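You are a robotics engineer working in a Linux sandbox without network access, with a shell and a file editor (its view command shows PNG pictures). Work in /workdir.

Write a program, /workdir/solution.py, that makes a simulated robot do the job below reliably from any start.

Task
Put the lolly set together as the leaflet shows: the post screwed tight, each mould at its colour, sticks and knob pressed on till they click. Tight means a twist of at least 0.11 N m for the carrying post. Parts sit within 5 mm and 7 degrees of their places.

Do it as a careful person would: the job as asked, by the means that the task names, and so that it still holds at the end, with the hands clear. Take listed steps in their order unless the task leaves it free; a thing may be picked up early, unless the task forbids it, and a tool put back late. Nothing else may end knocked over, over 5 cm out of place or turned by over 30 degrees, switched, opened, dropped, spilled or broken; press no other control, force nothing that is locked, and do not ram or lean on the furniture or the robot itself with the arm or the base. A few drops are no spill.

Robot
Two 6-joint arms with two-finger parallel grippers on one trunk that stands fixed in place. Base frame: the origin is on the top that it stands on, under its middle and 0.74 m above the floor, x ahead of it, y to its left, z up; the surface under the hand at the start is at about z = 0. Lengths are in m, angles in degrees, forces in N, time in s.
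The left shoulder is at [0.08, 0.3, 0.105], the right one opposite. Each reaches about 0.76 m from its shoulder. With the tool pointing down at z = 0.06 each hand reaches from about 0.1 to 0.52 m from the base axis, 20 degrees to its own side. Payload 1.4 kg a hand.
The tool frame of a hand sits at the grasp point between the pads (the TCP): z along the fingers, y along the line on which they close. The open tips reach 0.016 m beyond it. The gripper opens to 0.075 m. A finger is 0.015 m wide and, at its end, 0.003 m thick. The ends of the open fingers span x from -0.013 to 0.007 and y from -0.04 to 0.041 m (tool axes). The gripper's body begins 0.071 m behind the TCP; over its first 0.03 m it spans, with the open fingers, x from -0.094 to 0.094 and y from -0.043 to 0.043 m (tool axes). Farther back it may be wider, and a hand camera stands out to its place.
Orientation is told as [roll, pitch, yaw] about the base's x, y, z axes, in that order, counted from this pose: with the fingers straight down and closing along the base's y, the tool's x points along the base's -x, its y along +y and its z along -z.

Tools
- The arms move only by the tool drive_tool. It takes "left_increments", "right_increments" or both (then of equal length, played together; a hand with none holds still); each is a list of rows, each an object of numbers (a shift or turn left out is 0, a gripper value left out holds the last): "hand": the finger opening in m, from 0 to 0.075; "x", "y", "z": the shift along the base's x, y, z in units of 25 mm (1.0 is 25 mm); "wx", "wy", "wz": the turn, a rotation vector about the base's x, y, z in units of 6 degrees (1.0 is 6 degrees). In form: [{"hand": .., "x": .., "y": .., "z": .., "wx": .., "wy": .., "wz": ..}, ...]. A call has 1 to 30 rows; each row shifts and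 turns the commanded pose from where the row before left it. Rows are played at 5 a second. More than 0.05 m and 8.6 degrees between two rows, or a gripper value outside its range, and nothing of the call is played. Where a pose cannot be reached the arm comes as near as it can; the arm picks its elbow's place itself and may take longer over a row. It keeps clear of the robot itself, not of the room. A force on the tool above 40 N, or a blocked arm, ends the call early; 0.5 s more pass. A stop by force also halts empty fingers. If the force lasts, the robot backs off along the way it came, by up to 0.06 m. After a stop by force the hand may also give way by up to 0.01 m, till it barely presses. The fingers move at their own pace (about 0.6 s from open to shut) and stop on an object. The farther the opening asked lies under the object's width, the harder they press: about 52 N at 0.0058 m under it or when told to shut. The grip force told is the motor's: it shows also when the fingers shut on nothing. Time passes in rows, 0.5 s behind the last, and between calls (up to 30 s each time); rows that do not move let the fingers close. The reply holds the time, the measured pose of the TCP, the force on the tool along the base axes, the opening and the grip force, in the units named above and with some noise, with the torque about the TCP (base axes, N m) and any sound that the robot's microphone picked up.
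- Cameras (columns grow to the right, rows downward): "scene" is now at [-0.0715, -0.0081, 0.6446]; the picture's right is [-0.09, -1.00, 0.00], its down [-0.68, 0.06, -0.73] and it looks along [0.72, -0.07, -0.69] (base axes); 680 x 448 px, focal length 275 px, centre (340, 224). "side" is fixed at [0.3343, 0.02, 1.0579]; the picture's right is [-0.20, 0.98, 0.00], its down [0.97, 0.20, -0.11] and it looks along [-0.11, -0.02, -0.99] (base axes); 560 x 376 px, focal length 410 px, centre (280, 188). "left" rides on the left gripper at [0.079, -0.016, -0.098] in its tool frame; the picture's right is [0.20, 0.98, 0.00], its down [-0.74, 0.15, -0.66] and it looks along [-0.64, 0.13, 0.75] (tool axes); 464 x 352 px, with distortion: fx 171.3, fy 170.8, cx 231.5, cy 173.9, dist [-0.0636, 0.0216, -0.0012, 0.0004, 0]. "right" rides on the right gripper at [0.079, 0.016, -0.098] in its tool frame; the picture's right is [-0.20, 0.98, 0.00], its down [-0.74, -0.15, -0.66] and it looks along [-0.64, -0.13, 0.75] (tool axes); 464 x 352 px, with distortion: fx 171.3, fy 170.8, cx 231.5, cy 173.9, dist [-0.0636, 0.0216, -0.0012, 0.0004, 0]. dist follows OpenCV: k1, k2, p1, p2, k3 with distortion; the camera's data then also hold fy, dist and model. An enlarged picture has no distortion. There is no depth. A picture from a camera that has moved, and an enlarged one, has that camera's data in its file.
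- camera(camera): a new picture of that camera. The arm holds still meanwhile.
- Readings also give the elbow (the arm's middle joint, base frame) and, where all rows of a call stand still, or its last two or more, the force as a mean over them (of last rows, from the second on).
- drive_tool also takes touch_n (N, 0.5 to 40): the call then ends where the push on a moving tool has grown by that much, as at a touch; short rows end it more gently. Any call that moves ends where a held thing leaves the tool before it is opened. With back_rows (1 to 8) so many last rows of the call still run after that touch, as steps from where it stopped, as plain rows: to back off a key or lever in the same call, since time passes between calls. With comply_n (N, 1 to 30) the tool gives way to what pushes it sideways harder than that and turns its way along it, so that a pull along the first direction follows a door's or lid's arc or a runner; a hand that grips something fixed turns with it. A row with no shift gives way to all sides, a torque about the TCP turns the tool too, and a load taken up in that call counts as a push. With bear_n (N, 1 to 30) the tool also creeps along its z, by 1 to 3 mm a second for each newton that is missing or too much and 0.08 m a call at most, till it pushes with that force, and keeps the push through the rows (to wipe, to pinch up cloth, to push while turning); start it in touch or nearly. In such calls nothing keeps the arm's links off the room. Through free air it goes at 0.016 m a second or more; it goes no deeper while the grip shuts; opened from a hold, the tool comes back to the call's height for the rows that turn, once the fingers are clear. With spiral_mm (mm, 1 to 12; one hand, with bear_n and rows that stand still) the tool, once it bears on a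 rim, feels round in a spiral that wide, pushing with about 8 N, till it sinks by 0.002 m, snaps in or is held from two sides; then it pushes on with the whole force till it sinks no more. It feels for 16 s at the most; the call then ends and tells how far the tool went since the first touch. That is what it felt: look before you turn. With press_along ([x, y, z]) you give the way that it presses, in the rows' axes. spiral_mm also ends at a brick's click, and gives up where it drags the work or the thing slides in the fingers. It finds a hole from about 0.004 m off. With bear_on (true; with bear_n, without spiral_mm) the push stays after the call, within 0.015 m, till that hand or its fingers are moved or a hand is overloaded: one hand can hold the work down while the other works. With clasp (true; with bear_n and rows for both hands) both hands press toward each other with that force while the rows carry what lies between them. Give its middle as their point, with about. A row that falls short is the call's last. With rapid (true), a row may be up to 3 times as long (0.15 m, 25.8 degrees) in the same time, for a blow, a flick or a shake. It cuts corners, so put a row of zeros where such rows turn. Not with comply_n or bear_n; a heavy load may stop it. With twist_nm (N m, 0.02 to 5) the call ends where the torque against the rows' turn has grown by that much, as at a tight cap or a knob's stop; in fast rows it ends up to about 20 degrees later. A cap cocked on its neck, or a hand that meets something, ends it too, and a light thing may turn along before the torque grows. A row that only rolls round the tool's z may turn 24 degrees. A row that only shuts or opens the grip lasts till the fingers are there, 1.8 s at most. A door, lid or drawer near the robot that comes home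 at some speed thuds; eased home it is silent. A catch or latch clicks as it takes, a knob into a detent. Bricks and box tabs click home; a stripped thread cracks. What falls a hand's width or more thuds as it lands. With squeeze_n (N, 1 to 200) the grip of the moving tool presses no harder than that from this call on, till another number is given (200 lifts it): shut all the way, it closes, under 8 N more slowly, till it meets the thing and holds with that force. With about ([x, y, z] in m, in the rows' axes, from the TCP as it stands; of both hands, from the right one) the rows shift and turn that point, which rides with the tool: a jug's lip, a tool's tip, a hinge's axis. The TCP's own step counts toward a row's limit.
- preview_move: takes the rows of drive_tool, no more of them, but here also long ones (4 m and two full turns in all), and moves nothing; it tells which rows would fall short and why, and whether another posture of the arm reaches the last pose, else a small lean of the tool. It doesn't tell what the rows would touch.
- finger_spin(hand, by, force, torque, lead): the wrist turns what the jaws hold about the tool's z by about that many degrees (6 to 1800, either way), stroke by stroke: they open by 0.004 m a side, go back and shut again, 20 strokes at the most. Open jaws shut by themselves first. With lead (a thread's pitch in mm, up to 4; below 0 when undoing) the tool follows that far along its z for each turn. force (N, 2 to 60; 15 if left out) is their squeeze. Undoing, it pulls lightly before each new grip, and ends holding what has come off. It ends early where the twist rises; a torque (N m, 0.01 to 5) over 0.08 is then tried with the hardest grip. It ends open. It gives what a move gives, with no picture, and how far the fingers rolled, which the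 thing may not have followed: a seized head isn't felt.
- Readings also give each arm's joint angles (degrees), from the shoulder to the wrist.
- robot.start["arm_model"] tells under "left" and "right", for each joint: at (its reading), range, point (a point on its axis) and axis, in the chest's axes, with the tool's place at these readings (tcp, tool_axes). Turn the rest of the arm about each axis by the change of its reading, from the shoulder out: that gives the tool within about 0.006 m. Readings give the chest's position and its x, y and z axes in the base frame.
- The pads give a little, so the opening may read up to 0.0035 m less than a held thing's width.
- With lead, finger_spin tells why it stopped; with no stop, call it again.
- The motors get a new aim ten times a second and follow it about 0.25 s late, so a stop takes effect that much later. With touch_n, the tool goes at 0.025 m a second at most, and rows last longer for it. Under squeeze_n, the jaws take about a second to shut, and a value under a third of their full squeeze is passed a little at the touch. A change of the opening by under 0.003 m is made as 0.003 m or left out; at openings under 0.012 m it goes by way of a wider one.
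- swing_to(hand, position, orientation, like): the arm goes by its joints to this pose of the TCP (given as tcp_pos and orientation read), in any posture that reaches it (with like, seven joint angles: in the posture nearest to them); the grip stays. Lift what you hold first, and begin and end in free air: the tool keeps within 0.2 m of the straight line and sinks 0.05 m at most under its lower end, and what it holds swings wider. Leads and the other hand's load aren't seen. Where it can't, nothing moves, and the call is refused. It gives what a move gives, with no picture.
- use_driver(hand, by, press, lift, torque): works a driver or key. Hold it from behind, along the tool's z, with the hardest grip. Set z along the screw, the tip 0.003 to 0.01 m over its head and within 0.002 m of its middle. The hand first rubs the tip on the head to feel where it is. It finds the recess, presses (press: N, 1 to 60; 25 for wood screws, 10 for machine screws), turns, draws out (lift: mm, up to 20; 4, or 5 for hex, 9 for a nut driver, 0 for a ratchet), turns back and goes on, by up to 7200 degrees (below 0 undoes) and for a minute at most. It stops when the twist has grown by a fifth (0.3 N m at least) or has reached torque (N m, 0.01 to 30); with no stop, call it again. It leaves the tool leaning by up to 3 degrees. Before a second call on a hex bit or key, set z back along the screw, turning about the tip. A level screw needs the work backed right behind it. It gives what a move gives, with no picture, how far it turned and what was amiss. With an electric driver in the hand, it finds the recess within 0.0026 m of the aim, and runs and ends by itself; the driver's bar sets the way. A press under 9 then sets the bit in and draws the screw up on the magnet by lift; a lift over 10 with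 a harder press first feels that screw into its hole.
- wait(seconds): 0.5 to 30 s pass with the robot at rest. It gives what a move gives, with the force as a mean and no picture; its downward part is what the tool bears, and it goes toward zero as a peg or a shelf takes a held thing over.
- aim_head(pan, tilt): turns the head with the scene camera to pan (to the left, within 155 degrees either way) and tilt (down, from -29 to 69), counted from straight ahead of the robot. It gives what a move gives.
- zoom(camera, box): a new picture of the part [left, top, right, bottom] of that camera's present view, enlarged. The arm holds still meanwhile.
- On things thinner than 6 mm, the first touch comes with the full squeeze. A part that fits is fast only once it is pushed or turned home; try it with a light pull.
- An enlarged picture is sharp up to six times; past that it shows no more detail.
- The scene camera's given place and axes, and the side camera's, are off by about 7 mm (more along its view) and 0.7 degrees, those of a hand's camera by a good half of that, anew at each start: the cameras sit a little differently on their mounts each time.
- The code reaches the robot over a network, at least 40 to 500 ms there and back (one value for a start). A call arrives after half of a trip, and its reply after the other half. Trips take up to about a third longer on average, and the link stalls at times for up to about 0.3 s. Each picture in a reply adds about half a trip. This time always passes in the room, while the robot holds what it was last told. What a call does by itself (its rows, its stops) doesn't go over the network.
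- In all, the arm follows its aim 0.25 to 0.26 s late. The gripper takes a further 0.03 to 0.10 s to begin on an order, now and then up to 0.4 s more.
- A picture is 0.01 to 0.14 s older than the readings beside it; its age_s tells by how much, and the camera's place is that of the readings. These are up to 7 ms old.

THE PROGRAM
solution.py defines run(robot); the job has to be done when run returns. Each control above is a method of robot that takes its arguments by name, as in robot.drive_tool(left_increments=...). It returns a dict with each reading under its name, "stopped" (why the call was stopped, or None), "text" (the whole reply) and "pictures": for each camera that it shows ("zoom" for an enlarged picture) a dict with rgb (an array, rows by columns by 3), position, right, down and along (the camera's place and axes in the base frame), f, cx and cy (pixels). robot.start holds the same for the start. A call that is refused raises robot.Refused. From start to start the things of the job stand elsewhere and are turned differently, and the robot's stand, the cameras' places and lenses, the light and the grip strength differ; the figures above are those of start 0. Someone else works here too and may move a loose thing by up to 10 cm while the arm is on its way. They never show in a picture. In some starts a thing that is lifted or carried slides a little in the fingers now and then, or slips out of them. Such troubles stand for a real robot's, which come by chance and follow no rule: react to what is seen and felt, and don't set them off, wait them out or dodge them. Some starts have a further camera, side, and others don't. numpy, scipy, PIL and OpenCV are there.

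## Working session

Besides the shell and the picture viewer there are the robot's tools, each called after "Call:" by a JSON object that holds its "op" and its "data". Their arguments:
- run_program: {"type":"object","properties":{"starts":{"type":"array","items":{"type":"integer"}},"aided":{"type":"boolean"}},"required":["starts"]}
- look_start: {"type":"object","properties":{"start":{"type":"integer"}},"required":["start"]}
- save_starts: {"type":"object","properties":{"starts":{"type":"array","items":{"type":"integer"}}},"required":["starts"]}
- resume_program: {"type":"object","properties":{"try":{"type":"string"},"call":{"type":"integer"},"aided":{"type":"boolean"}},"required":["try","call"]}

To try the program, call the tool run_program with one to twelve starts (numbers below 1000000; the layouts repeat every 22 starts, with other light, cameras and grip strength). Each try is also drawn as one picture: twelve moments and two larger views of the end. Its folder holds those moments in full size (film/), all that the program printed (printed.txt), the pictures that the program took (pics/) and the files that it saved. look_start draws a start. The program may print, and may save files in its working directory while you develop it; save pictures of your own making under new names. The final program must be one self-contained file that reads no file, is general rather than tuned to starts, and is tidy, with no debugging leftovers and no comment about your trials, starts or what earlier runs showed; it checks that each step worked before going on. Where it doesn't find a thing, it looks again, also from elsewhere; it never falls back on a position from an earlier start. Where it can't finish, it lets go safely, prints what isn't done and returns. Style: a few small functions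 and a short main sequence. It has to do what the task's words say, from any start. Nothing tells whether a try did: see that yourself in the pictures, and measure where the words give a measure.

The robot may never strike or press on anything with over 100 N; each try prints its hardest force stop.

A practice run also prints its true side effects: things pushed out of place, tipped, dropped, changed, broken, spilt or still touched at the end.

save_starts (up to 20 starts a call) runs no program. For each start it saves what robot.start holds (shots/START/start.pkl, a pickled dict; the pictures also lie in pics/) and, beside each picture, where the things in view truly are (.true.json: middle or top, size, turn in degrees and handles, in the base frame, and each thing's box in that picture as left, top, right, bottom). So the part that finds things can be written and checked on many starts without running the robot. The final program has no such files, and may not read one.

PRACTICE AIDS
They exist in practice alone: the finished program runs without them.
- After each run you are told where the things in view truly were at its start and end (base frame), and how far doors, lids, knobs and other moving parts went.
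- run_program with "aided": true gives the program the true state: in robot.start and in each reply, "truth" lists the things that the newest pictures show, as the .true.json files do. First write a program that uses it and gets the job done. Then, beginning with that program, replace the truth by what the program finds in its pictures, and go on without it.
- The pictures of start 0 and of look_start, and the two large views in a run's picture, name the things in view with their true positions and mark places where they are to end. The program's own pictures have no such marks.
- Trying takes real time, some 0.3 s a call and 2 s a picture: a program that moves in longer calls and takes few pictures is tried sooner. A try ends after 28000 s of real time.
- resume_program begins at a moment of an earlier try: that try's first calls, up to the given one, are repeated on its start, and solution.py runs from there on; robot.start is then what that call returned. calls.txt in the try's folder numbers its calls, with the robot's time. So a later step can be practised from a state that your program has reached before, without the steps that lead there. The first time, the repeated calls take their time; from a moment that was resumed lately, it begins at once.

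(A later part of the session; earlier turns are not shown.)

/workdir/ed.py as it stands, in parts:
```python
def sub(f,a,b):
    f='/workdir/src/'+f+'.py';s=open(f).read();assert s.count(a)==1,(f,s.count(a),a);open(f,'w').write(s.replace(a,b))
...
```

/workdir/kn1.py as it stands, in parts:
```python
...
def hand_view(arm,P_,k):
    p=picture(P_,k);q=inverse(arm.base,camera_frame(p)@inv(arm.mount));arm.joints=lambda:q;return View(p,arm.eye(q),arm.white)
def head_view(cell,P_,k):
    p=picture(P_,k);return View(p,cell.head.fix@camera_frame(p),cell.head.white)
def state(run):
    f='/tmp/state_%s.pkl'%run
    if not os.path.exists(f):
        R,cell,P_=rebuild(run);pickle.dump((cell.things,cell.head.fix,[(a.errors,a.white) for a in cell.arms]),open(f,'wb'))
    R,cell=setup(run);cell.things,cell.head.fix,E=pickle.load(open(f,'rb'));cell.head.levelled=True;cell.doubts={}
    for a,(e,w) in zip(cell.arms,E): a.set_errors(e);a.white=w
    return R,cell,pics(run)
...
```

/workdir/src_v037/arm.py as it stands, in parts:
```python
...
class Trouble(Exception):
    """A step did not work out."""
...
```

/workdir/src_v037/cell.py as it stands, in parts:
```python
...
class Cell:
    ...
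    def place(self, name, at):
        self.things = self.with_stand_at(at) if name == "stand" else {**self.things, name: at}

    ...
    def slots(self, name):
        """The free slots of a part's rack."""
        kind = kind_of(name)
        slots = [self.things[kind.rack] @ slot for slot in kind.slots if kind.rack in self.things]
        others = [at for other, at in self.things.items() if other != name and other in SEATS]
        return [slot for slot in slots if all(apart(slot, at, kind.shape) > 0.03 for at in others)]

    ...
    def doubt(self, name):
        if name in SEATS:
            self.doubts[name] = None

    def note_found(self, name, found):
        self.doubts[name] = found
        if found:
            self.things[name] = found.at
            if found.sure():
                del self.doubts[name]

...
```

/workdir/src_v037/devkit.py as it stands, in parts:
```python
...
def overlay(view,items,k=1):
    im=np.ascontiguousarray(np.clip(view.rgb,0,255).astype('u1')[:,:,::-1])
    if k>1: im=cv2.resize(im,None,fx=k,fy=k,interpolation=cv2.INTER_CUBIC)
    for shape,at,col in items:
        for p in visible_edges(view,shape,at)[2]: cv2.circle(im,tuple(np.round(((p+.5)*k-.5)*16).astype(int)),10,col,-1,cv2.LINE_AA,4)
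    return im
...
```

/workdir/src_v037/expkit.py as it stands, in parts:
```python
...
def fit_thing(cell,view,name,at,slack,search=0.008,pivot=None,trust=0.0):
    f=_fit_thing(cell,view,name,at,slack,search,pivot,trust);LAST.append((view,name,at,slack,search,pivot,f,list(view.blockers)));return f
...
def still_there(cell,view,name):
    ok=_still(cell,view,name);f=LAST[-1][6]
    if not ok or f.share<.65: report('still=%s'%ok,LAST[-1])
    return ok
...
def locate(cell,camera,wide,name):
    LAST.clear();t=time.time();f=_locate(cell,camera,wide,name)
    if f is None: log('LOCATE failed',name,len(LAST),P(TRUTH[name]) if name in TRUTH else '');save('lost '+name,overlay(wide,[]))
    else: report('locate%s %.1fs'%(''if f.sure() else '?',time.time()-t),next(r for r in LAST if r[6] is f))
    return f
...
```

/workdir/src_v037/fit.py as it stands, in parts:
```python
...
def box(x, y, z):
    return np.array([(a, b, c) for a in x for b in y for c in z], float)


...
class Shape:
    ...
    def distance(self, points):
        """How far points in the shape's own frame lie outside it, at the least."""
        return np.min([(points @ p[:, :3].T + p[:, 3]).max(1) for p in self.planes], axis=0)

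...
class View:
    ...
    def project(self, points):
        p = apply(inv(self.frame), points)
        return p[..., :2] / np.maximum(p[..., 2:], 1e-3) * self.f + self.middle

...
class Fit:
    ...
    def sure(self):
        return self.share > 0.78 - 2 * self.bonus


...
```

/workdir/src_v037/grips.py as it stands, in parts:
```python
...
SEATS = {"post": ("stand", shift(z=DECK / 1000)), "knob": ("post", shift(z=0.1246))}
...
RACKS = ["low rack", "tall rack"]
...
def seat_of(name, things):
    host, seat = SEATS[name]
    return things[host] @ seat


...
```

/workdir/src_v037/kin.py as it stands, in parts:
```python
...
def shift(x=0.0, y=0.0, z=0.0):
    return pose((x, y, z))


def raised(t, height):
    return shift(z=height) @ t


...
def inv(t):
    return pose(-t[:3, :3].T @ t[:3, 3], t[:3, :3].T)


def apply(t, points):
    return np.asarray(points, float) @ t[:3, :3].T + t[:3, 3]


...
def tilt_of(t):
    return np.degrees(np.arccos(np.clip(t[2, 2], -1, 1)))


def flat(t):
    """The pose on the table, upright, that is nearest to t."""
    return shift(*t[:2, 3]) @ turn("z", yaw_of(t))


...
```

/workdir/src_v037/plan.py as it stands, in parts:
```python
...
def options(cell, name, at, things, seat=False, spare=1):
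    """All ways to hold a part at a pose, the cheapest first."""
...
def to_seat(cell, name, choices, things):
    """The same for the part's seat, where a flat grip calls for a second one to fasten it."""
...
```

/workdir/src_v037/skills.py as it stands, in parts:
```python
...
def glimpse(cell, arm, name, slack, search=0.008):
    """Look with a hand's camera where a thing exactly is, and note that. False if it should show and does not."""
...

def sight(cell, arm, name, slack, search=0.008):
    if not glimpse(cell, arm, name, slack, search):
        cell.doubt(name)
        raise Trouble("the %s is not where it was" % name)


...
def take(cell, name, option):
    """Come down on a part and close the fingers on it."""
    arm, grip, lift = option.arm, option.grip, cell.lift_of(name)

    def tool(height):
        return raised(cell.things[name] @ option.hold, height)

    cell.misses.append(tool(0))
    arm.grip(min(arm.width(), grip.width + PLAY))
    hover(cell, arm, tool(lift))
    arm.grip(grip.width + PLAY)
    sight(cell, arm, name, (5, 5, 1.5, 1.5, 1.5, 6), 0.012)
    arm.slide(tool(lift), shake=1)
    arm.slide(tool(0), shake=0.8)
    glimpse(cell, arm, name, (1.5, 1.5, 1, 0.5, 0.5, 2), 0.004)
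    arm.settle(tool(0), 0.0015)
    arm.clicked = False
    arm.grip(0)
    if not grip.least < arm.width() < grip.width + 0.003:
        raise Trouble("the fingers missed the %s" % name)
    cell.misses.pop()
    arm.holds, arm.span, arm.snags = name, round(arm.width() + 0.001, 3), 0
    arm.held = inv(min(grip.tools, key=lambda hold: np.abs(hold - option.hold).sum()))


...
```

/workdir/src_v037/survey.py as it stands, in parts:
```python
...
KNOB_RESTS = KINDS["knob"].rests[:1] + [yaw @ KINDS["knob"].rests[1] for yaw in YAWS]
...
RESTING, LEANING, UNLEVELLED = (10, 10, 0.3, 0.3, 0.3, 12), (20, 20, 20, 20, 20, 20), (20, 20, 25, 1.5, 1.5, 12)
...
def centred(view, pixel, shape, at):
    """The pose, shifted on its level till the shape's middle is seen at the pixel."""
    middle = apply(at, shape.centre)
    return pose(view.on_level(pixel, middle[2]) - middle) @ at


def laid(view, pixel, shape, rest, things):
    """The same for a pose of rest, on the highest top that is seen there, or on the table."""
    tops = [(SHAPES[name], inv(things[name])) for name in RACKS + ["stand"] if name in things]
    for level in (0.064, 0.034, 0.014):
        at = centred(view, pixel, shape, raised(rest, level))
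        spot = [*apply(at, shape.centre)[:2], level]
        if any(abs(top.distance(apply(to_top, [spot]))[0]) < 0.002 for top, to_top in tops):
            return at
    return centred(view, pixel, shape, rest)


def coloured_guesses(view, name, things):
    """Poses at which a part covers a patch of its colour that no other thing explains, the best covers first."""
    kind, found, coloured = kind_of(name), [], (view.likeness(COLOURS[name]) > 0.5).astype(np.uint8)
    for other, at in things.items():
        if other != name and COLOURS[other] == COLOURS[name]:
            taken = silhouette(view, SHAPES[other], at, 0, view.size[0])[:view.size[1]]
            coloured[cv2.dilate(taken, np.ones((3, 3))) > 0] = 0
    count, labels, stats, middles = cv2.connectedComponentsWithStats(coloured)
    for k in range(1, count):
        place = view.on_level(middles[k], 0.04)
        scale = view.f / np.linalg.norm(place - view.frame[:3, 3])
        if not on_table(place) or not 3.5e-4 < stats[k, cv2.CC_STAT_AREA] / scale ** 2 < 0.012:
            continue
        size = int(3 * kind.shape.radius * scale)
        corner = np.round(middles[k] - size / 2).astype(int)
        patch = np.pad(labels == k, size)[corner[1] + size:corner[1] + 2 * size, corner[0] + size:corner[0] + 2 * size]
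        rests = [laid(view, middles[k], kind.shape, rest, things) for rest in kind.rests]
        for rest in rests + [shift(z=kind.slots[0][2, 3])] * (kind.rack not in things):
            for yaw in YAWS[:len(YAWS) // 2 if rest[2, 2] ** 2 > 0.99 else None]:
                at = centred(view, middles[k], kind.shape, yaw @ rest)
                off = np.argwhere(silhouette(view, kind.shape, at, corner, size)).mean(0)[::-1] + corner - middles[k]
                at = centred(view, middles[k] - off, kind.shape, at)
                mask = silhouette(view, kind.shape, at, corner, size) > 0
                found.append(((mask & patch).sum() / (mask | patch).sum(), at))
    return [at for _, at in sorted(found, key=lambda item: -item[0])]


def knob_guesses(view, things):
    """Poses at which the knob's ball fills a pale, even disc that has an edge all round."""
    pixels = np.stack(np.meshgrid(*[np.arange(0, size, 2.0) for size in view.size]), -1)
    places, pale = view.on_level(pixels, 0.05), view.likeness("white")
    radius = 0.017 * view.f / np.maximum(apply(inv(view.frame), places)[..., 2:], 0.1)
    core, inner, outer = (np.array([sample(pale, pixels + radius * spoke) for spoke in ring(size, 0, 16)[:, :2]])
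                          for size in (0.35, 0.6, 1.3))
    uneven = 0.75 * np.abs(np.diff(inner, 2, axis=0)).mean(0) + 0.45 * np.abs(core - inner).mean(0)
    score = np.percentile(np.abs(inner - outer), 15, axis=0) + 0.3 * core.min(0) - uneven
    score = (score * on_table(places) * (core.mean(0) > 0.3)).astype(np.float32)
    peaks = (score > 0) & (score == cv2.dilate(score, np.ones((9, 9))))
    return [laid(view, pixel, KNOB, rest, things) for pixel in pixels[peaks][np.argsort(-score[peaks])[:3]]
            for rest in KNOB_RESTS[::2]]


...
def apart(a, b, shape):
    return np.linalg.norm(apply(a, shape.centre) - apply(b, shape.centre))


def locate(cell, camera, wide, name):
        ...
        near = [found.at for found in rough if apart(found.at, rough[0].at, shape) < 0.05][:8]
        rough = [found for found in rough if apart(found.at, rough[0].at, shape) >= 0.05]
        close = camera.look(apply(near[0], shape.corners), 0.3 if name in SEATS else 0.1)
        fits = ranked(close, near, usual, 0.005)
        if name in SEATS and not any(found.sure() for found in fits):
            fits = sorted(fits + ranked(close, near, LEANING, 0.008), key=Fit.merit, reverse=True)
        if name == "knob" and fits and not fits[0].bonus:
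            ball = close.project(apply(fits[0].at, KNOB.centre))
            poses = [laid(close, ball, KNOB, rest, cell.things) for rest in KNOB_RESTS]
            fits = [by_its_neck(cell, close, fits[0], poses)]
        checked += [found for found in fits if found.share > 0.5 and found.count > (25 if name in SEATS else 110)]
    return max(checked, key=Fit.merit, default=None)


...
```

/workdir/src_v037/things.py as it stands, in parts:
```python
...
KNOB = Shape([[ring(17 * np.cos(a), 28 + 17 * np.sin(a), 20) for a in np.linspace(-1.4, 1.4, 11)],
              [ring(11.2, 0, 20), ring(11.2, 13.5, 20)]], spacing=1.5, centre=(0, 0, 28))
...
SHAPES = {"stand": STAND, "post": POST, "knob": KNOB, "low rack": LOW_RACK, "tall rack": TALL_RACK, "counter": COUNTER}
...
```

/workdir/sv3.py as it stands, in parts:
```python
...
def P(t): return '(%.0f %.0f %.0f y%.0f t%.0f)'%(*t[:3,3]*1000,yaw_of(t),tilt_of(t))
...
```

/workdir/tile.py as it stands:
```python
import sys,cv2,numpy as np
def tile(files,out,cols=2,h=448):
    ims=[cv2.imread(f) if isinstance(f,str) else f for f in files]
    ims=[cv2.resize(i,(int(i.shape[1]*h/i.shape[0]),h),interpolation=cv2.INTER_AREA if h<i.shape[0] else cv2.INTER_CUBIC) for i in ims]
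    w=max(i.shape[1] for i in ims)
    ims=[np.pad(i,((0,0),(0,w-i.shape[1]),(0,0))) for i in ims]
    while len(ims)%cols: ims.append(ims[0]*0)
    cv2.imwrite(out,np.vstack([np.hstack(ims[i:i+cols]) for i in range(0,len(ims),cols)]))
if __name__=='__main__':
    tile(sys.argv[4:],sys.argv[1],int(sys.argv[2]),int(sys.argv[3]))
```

View /tmp/m1.png

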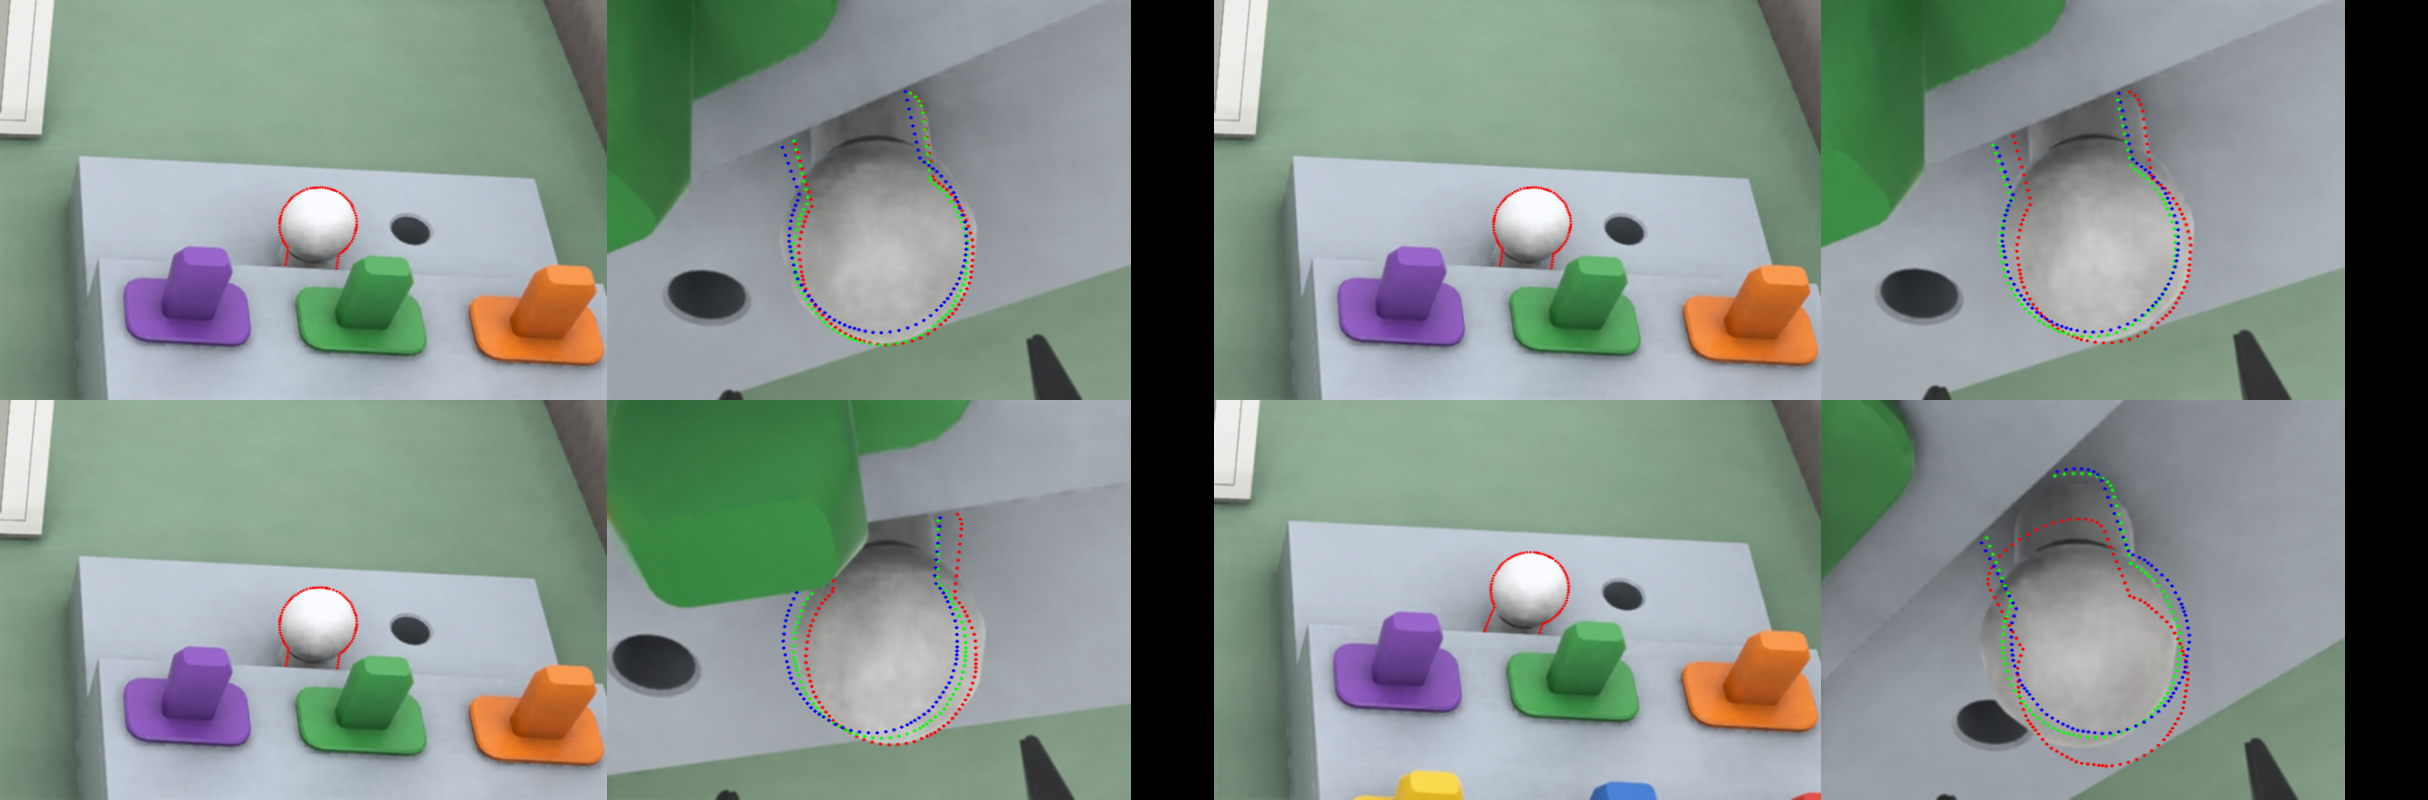

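```bash
cd /workdir; python mish.py 037_start298 037_start303 2>&1 | tail; cat mish.py | head -20; cat > kn11.py <<'EOF'
from kn1 import *
run='037_start302'
R,cell,P_=state(run);arm=cell.arms[1]
cell.things['post']=seat_of('post',cell.things);cell.seated=['post']
arm.joints=lambda:arm.park
cell.place('stand',flat(fit_thing(cell,head_view(cell,P_,64),'stand',cell.things['stand'],RESTING,.03).at))
k0=cell.things.pop('knob');ims=[]
class Cam:
    def __init__(s,v): s.v=v
    def look(s,*a): return s.v
def ev(o): return 2.5*o.count-1.5*o.shown
v=head_view(cell,P_,69);ball=v.project(np.array([.414,-.252,.055]))
f=locate(cell,Cam(v),v,'knob');ball=v.project(apply(f.at,KNOB.centre));print('scene',P(f.at));lying=f.at
for rest in KNOB_RESTS:
    o=fit_thing(cell,v,'knob',laid(v,ball,KNOB,rest,cell.things),(2,2,1,4,4,4),.003,trust=.3)
    if ev(o)>40 or tilt_of(o.at)<15: print('  ',P(o.at),'%.2f %d %.1f'%(o.share,o.count,ev(o)))
hands=[k for k in range(70,len(P_)) if P_[k][1]['position'][2]<.5]
for k in hands:
    v=hand_view(arm,P_,k);cell.things['knob']=lying;t=time.time()
    f=locate(cell,Cam(v),v,'knob')
    up=fit_thing(cell,v,'knob',shift(.412,-.251,.034),(5,5,1.5,1.5,1.5,6),.012,trust=.3)
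    print(k,f and (P(f.at),'%.2f %d %.1f'%(f.share,f.count,ev(f))),'up',P(up.at),'%.2f %d %.1f'%(up.share,up.count,ev(up)),'%.1fs'%(time.time()-t))
    ims.append(overlay(v,[(KNOB,up.at,(0,255,0))]+([(KNOB,f.at,(0,0,255))] if f else [])))
tile(ims,'/tmp/m1.png',5,300)
EOF
rm /tmp/m1.png; python kn11.py
```

```text
037_start298 180 wide at [(6, '012_zoom.png'), (9, '015_zoom.png'), (68, '364_zoom.png'), (179, '1022_zoom.png')]
037_start303 191 wide at [(6, '012_zoom.png'), (9, '015_zoom.png'), (66, '343_zoom.png'), (136, '743_zoom.png'), (190, '1060_zoom.png')]
import sys,glob,json,os
from tile import tile
def pics(d):
    out=[]
    for f in sorted(glob.glob('runs/%s/pics/*.json'%d),key=lambda f:int(os.path.basename(f).split('_')[0])):
        j=json.load(open(f));out.append((f[:-5]+'.png',j))
    return out
if __name__=='__main__':
    for d in sys.argv[1:]:
        P=pics(d);sc=[(k,round(j['f'])) for k,(f,j) in enumerate(P) if j['position'][2]>.6 and j['position'][2]<.7 and j['position'][0]<0.02]
        fs=min(f for k,f in sc if k>5)
        print(d,len(P),'wide at',[(k,os.path.basename(P[k][0])) for k,f in sc if f<fs*1.1 and k>5])
scene (391 -252 45 y74 t78)
   (379 -241 64 y-0 t1) 0.47 40 -27.3
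   (392 -247 45 y63 t78) 0.88 74 59.5
   (390 -252 45 y74 t77) 0.90 76 64.2
   (389 -260 46 y91 t79) 0.84 70 50.5
   (390 -266 45 y106 t79) 0.89 71 58.2
   (393 -273 45 y120 t78) 0.83 65 45.7
70 ('(407 -254 34 y2 t0)', '0.90 74 62.0') up (407 -254 33 y2 t0) 0.93 76 67.0 1.4s
76 ('(407 -253 34 y3 t0)', '0.98 80 77.0') up (408 -254 33 y1 t0) 0.96 81 76.5 1.4s
83 ('(407 -254 34 y1 t0)', '0.83 60 42.0') up (408 -254 33 y0 t0) 0.93 66 58.5 1.5s
89 ('(407 -254 34 y4 t0)', '0.96 82 77.5') up (407 -255 34 y-2 t0) 0.99 81 79.5 1.5s
95 ('(407 -254 34 y-7 t0)', '0.91 78 66.2') up (407 -255 34 y1 t1) 0.92 78 68.1 1.5s
101 ('(407 -253 34 y-5 t0)', '0.91 60 51.0') up (408 -253 33 y1 t0) 0.97 67 64.0 1.5s
108 ('(406 -254 34 y4 t0)', '0.90 76 64.0') up (406 -254 34 y2 t0) 0.85 69 51.9 1.6s
114 ('(407 -255 34 y-0 t0)', '0.90 74 62.0') up (407 -255 34 y-0 t0) 0.90 74 62.0 1.6s
121 ('(407 -255 34 y-2 t1)', '0.96 81 76.5') up (407 -255 33 y-3 t0) 0.98 82 79.0 1.5s
127 ('(407 -254 34 y-2 t0)', '0.95 77 71.0') up (407 -254 34 y-2 t0) 0.95 78 72.0 1.4s
133 ('(407 -254 34 y-3 t0)', '0.89 80 65.0') up (407 -254 34 y-2 t0) 0.93 79 70.0 1.4s
139 ('(406 -254 34 y4 t0)', '0.90 74 62.0') up (407 -254 33 y1 t0) 0.91 74 63.5 1.4s
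146 ('(407 -253 34 y5 t0)', '0.89 75 62.3') up (407 -253 34 y-1 t0) 0.85 69 52.0 1.3s
152 ('(407 -253 34 y-8 t0)', '0.92 66 57.0') up (408 -253 33 y1 t0) 0.92 67 58.0 1.4s
159 ('(407 -254 34 y2 t0)', '0.94 77 69.5') up (407 -254 33 y1 t0) 0.98 81 78.0 1.4s
165 ('(406 -254 34 y-1 t0)', '0.93 77 68.0') up (407 -255 33 y-0 t0) 0.92 77 66.5 1.4s
171 ('(407 -255 34 y2 t0)', '0.83 60 42.0') up (408 -255 33 y1 t0) 0.90 64 53.5 1.4s
177 ('(407 -254 34 y-1 t0)', '0.89 75 61.5') up (407 -254 34 y-2 t0) 0.84 71 50.0 1.4s
184 ('(407 -254 34 y-9 t0)', '0.88 73 58.0') up (408 -255 33 y2 t0) 0.95 78 72.0 1.4s
```

View /tmp/m1.png

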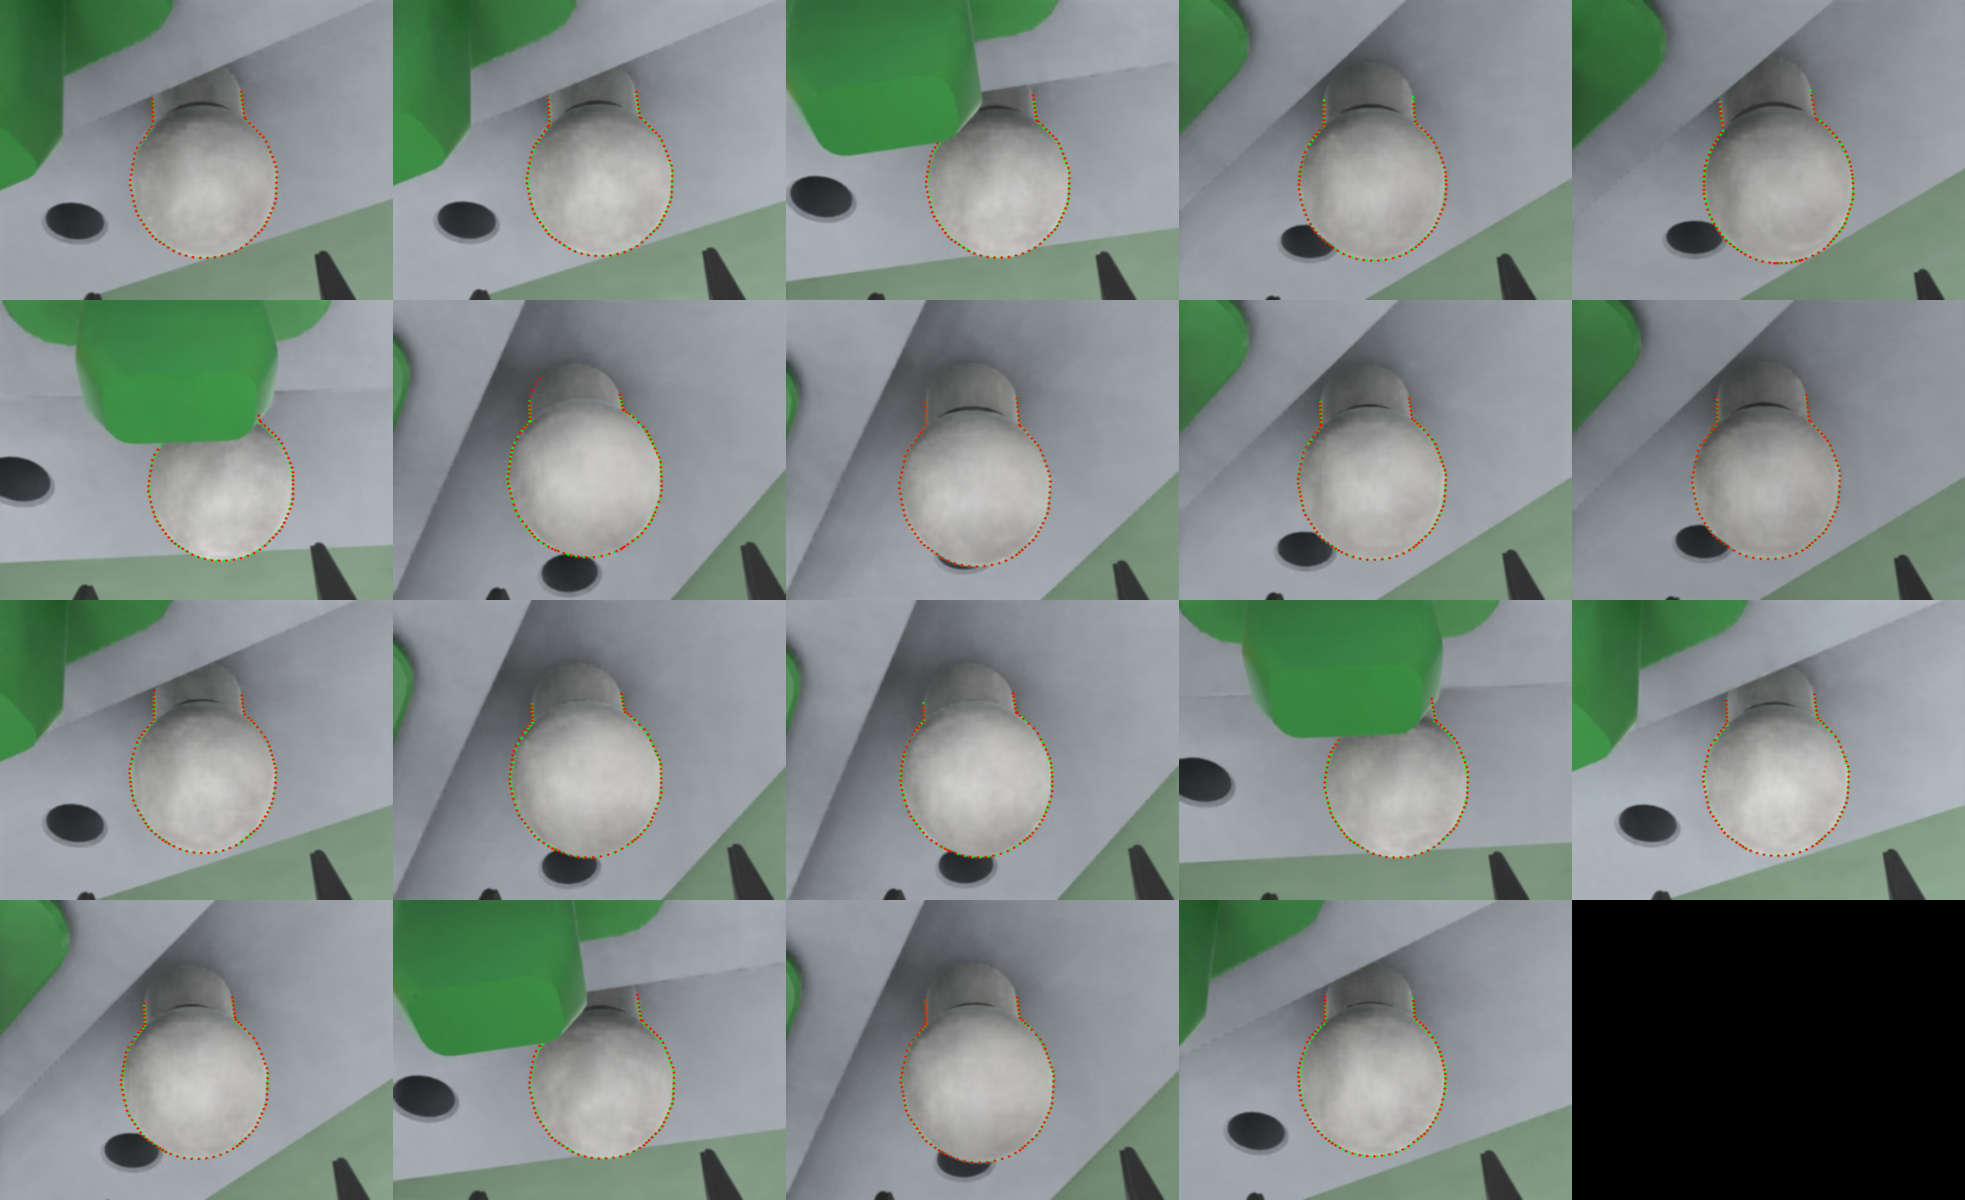

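```bash
cd /workdir; grep -n "def zoom_box" -A16 src/*.py | cut -d- -f3- ; grep -n "def look" -A10 src/arm.py; cat ed.py; cat > p36.py <<'EOF'
from ed import *
sub('survey','''    """The same for a pose of rest, on the highest top that is seen there, or on the table."""
    tops = [(SHAPES[name], inv(things[name])) for name in RACKS + ["stand"] if name in things]
    for level in (0.064, 0.034, 0.014):
        at = centred(view, pixel, shape, raised(rest, level))
        spot = [*apply(at, shape.centre)[:2], level]
        if any(abs(top.distance(apply(to_top, [spot]))[0]) < 0.002 for top, to_top in tops):
            return at
    return centred(view, pixel, shape, rest)
''','''    """The same for a pose of rest, on each top that is there, the highest first, and on the table if that is free."""
    tops, poses = [(SHAPES[name], inv(things[name])) for name in RACKS + ["stand"] if name in things], []
    for level in (0.064, 0.034, 0.014, 0):
        at = centred(view, pixel, shape, raised(rest, level))
        spot = [*apply(at, shape.centre)[:2], level]
        on_top = any(abs(top.distance(apply(to_top, [spot]))[0]) < 0.002 for top, to_top in tops)
        poses += [at] * (on_top if level else not (poses and on_top))
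    return poses
''')
sub('survey','''rests = [laid(view, middles[k], kind.shape, rest, things) for rest in kind.rests]''','''rests = [laid(view, middles[k], kind.shape, rest, things)[0] for rest in kind.rests]''')
sub('survey','''    return [laid(view, pixel, KNOB, rest, things) for pixel in''','''    return [laid(view, pixel, KNOB, rest, things)[0] for pixel in''')
sub('survey','''poses = [laid(close, ball, KNOB, rest, cell.things) for rest in KNOB_RESTS]''','''poses = [at for rest in KNOB_RESTS for at in laid(close, ball, KNOB, rest, cell.things)]''')
sub('skills','''def sight(cell, arm, name, slack, search=0.008):
    if not glimpse(cell, arm, name, slack, search):
        cell.doubt(name)
        raise Trouble("the %s is not where it was" % name)
''','''def look_near(cell, arm, name):
    """Search with a hand's camera, from where the hand is, around the place where a part was thought to be."""
    around = apply(cell.things[name], SHAPES[name].centre) + box(*[(-0.05, 0.05)] * 2, [0])
    return locate(cell, arm, arm.look(around), name)


def sight(cell, arm, name, slack, search=0.008):
    if not glimpse(cell, arm, name, slack, search):
        cell.doubt(name)
        if name in SEATS and name not in cell.seated:
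            cell.note_found(name, look_near(cell, arm, name))
        raise Trouble("the %s is not where it was" % name)


def check_upright(cell, arm):
    """From afar a knob that stands looks like one that lies, so where it is out of its places, look from close by."""
    at = cell.things["knob"]
    if "knob" not in cell.seated and all(apart(slot, at, KNOB) > 0.005 for slot in cell.slots("knob")):
        found = look_near(cell, arm, "knob")
        if found and found.sure() and abs(tilt_of(found.at) - tilt_of(at)) > 40:
            cell.place("knob", found.at)
            raise Trouble("the knob rests another way than was thought")
''')
sub('skills','''    sight(cell, arm, name, (5, 5, 1.5, 1.5, 1.5, 6), 0.012)
''','''    sight(cell, arm, name, (5, 5, 1.5, 1.5, 1.5, 6), 0.012)
    if name == "knob":
        check_upright(cell, arm)
''')
EOF
python p36.py; grep -n "laid(" src/{survey,skills,plan,calibrate,main,grips}.py; grep -n "^KINDS" -A22 src/grips.py src/things.py | head -50; python kn10.py; python kn8.py
```

```text
src/arm.py:37:def zoom_box(picture, frame, points, border=0.15):
    """The part of a camera's picture that shows the points."""
    size = np.array(picture["rgb"].shape[1::-1])
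    p = apply(inv(frame), points)
    p = p[:, :2] / np.maximum(p[:, 2:], 0.02)
    p *= 1 - 0.05 * ("dist" in picture) * np.minimum((p ** 2).sum(1, keepdims=True), 2)
    p = p * picture["f"] + (picture["cx"], picture["cy"])
    half = size / 2 * np.clip((1 + 2 * border) * (np.ptp(p, axis=0) / size).max(), 1 / 6, 1)
    middle = np.clip((p.min(0) + p.max(0)) / 2, half, size - half)
    return [int(round(v)) for v in np.r_[middle - half, middle + half]]


class Arm:
    """One arm. Its poses are true ones: the errors of its readings are taken off."""

    def __init__(self, robot, side):
        self.robot, self.side = robot, side
203:    def look(self, points, border=0.15):
204-        picture, q = self.snap(points, border)
205-        return View(picture, self.eye(q), self.white)
def sub(f,a,b):
    f='/workdir/src/'+f+'.py';s=open(f).read();assert s.count(a)==1,(f,s.count(a),a);open(f,'w').write(s.replace(a,b))
def cut(f,a,z,b):
    """replace from marker a up to (not including) marker z"""
    f='/workdir/src/'+f+'.py';s=open(f).read();i=s.index(a);j=s.index(z,i) if z else len(s);open(f,'w').write(s[:i]+b+s[j:])
src/survey.py:73:def laid(view, pixel, shape, rest, things):
src/survey.py:100:        rests = [laid(view, middles[k], kind.shape, rest, things)[0] for rest in kind.rests]
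src/survey.py:122:    return [laid(view, pixel, KNOB, rest, things)[0] for pixel in pixels[peaks][np.argsort(-score[peaks])[:3]]
src/survey.py:223:            poses = [at for rest in KNOB_RESTS for at in laid(close, ball, KNOB, rest, cell.things)]
src/grips.py:53:KINDS = {
src/grips.py-54-    "post": Kind(POST, copies=8, across=[(109, 22.5, 24)], lift=50, entry=12, loose=7, push=9,
src/grips.py-55-                 rack="tall rack", slots=[(45, 78, 4)], lying=[(92.5, 0)]),
src/grips.py-56-    "knob": Kind(KNOB, copies=16, across=[(28, 90, 34)], lift=35, entry=11, loose=8, push=26,
src/grips.py-57-                 rack="tall rack", slots=[(-45, 78, 34)], lying=[(0, 0), (78, 0)]),
src/grips.py-58-    "mould": Kind(MOULD, copies=2, across=[(78, 90, 46), (78, 0, 26.8), (45, 90, 43, 70)],
src/grips.py-59-                  lift=50, entry=28, loose=4, push=0, rack="low rack", slots=MOULD_SLOTS,
src/grips.py-60-                  lying=[(0, 0), (87.8, 0), (0, 87.6), (180, 0)]),
src/grips.py-61-    "stick": Kind(STICK, copies=2, across=[(26, 90, 23.6), (26, 0, 11.9), (16, 90, 23.6, 70), (-40, 90, 11, 70)],
src/grips.py-62-                  lift=72, entry=56, loose=45, push=16, rack="tall rack", slots=STICK_SLOTS,
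src/grips.py-63-                  lying=[(108, 0), (74.5, 0), (0, 115), (0, 68)])}
src/grips.py:64:KINDS["stick"].grips += flange_grips()
src/grips.py-65-# Each part's host and its seat there.
src/grips.py-66-SEATS = {"post": ("stand", shift(z=DECK / 1000)), "knob": ("post", shift(z=0.1246))}
src/grips.py-67-for _colour, _pocket in POCKETS.items():
src/grips.py-68-    SEATS[_colour + " mould"] = ("stand", shift(_pocket[0] / 1000, _pocket[1] / 1000, POCKET_FLOOR / 1000))
src/grips.py-69-    SEATS[_colour + " stick"] = (_colour + " mould", shift(z=0.088))
src/grips.py-70-# The leaflet's steps.
src/grips.py-71-ROWS = [("yellow", "orange", "red"), ("purple", "blue", "green")]
src/grips.py-72-STEPS = [["post"], ["knob"]] + [[colour + kind for colour in row] for row in ROWS for kind in (" mould", " stick")]
src/grips.py-73-ORDER = sum(STEPS, [])
src/grips.py-74-RACKS = ["low rack", "tall rack"]
src/grips.py-75-
src/grips.py-76-
src/grips.py-77-def kind_of(name):
src/grips.py-78-    return KINDS[name.split()[-1]]
src/grips.py-79-
src/grips.py-80-
src/grips.py-81-def seat_of(name, things):
src/grips.py-82-    host, seat = SEATS[name]
src/grips.py-83-    return things[host] @ seat
src/grips.py-84-
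src/grips.py-85-
src/grips.py-86-def seat_on_stand(name):
66 ('(390 -252 45 y74 t77)', '0.90 76')
    70 0.012 (394 -250 46 y71 t78) 0.38 34 89
    70 0 (394 -250 46 y69 t78) 0.48 43 89
73 ('(390 -252 45 y75 t78)', '0.92 79')
    76 0.012 (394 -249 46 y72 t78) 0.35 31 89
    76 0 (391 -252 46 y74 t78) 0.36 30 84
79 ('(390 -252 45 y75 t78)', '0.93 77')
    83 0.012 (394 -249 46 y76 t78) 0.43 35 81
    83 0 (392 -253 45 y80 t78) 0.43 33 77
86 ('(407 -254 34 y-0 t0)', '0.94 78')
    89 0.012 (407 -255 34 y-2 t0) 0.96 79 82
    89 0 (407 -255 34 y-2 t0) 0.96 79 82
036_start291 89 90 ('(377 -333 34 y-2 t0)', array([ 0.377, -0.333,  0.062]), '0.93 75', np.True_) 1.1s
036_start291 100 102 ('(356 -37 45 y125 t78)', array([ 0.378, -0.021,  0.051]), '0.87 92', np.True_) 1.5s
036_start291 107 108 None 1.0s
036_start291 107 109 None 1.0s
036_start291 107 110 None 1.3s
036_start291 74 None ('(378 -332 34 y-0 t1)', array([ 0.378, -0.332,  0.062]), '0.61 57', np.False_) 2.5s
036_start291 100 None ('(357 -37 45 y125 t78)', array([ 0.379, -0.022,  0.051]), '0.66 70', np.False_) 2.4s
036_start290 66 67 None 1.4s
036_start290 66 68 ('(412 -284 34 y0 t0)', array([ 0.412, -0.284,  0.062]), '0.93 91', np.True_) 1.3s
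036_start290 66 69 ('(412 -285 34 y-1 t1)', array([ 0.413, -0.285,  0.062]), '0.96 104', np.True_) 1.5s
036_start290 66 None ('(413 -284 34 y-1 t0)', array([ 0.413, -0.284,  0.062]), '0.75 78', np.False_) 2.1s
```

View /tmp/m1.png

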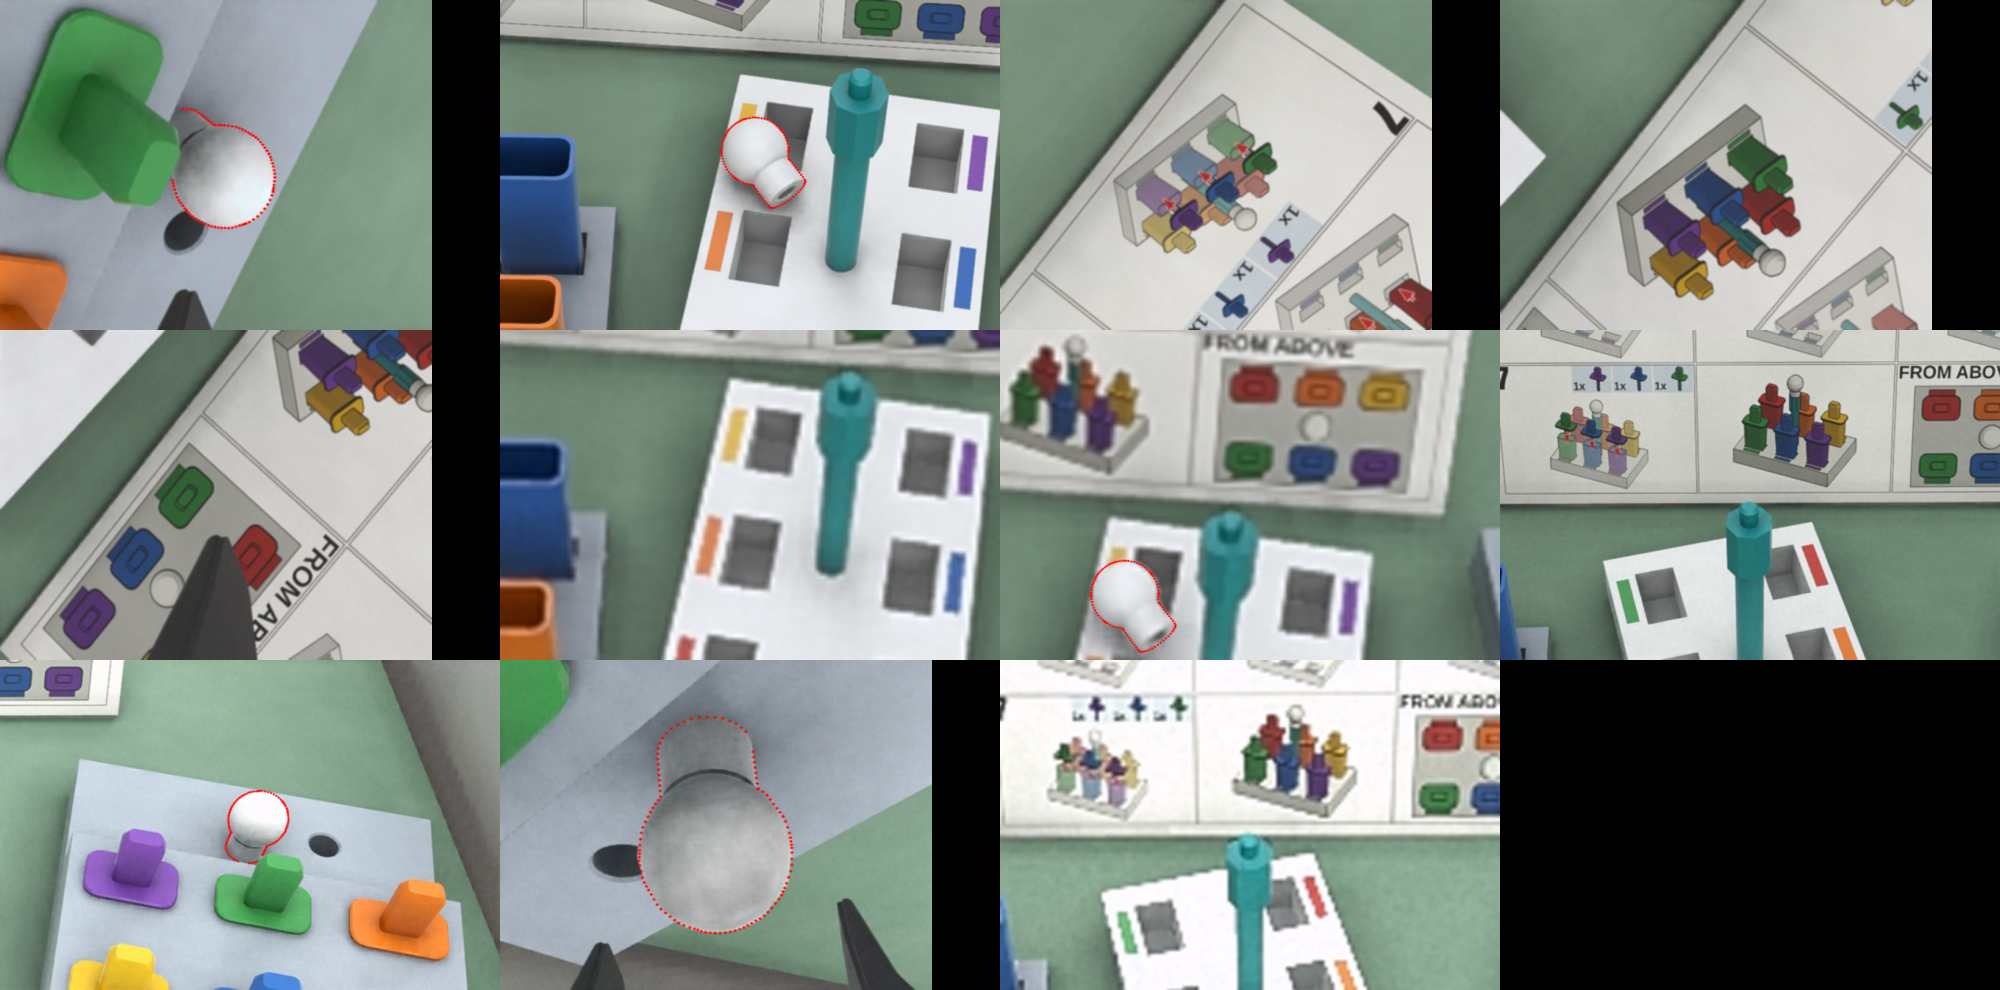

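```bash
cd /workdir; cat > kn12.py <<'EOF'
from kn1 import *
run='037_start302'
R,cell,P_=state(run);arm=cell.arms[1]
cell.things['post']=seat_of('post',cell.things);cell.seated=['post'];cell.fast={'post'}
arm.joints=lambda:arm.park
cell.place('stand',flat(fit_thing(cell,head_view(cell,P_,64),'stand',cell.things['stand'],RESTING,.03).at))
k0=cell.things.pop('knob')
class Cam:
    def __init__(s,v): s.v=v
    def look(s,*a): return s.v
def ev(o): return 2.5*o.count-1.5*o.shown
for k in (69,75,82):
    v=head_view(cell,P_,k);f=locate(cell,Cam(v),v,'knob');ball=v.project(apply(f.at,KNOB.centre));print('scene',P(f.at),ev(f))
    for at in laid(v,ball,KNOB,KNOB_RESTS[0],cell.things):
        o=fit_thing(cell,v,'knob',at,(2,2,1,4,4,4),.003,trust=.3);print('  ',P(o.at),'%.2f %d %.1f'%(o.share,o.count,ev(o)))
lying=f.at
for k in (70,76,83):
    cell.things['knob']=lying;cell.doubts={}
    v=hand_view(arm,P_,k);arm.look=lambda *a:v
    try: sight(cell,arm,'knob',(5,5,1.5,1.5,1.5,6),.012);check_upright(cell,arm)
    except Trouble as t: print(t,P(cell.things['knob']),cell.doubts)
    cell.things['knob']=lying
    try: check_upright(cell,arm)
    except Trouble as t: print(t,P(cell.things['knob']),cell.doubts)
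    sight(cell,arm,'knob',(5,5,1.5,1.5,1.5,6),.012);check_upright(cell,arm)
    arm.joints=lambda:arm.park
    for w in (66,73,79):
        f=fit_thing(cell,head_view(cell,P_,w),'knob',cell.things['knob'],(3,3,1,1,1,3),0.0)
        print('   still',still_there(cell,head_view(cell,P_,w),'knob'),'%.2f %.1f'%(f.share,1000*apart(f.at,cell.things['knob'],KNOB)))
for a in cell.arms: a.calibrated=True
ch=options(cell,'knob',cell.things['knob'],cell.things);print(len(ch),[(o.arm.side,round(o.cost,1)) for o in ch[:5]])
o=to_seat(cell,'knob',ch,cell.things);print(o and (o.arm.side,o.cost))
EOF
python kn12.py; cat runs/037_start301/printed.txt runs/037_start303/printed.txt runs/037_start299/printed.txt; grep -n "left the\|leaves the\|thud" runs/037_start30[13]/calls.txt runs/037_start299/calls.txt | cut -c1-260
```

```text
scene (391 -252 45 y74 t78) 64.17314205225534
   (379 -241 64 y-0 t1) 0.47 40 -27.3
   (407 -254 34 y-0 t0) 0.87 72 55.5
scene (390 -252 45 y75 t78) 70.17790095054153
   (379 -241 64 y-0 t1) 0.46 39 -29.8
   (407 -254 34 y-0 t0) 0.89 74 60.5
scene (390 -252 45 y75 t78) 65.17817176905947
   (379 -241 64 y-0 t1) 0.44 39 -34.3
   (407 -254 34 y-0 t0) 0.88 73 58.0
the knob is not where it was (407 -254 34 y1 t0) {}
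the knob rests another way than was thought (407 -254 34 y1 t0) {}
   still True 0.79 0.7
   still True 0.83 0.6
   still True 0.76 0.6
the knob is not where it was (407 -253 34 y3 t0) {}
the knob rests another way than was thought (407 -253 34 y3 t0) {}
   still True 0.82 0.7
   still True 0.83 0.6
   still True 0.79 0.6
the knob is not where it was (408 -254 34 y0 t1) {}
the knob rests another way than was thought (408 -254 34 y0 t1) {}
   still True 0.81 0.8
   still True 0.82 0.7
   still True 0.78 0.7
7 [('right', np.float64(0.7)), ('right', np.float64(1.4)), ('right', np.float64(1.4)), ('right', np.float64(2.3)), ('right', np.float64(3.3))]
('right', np.float64(1.8388079227276))
Looking again, because the left arm was held up: stopped in row 19 (left hand): the held thing left the tool; the commanded pose is now the measured one
The lolly set is put together.
Looking again, because the knob is not where it was
Looking again, because the left arm was held up: stopped in row 6 (left hand): the held thing left the tool; the commanded pose is now the measured one
The lolly set is put together.
Looking again, because the right arm was held up: it fell short
Looking again, because the stand has moved
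The lolly set is put together.
```

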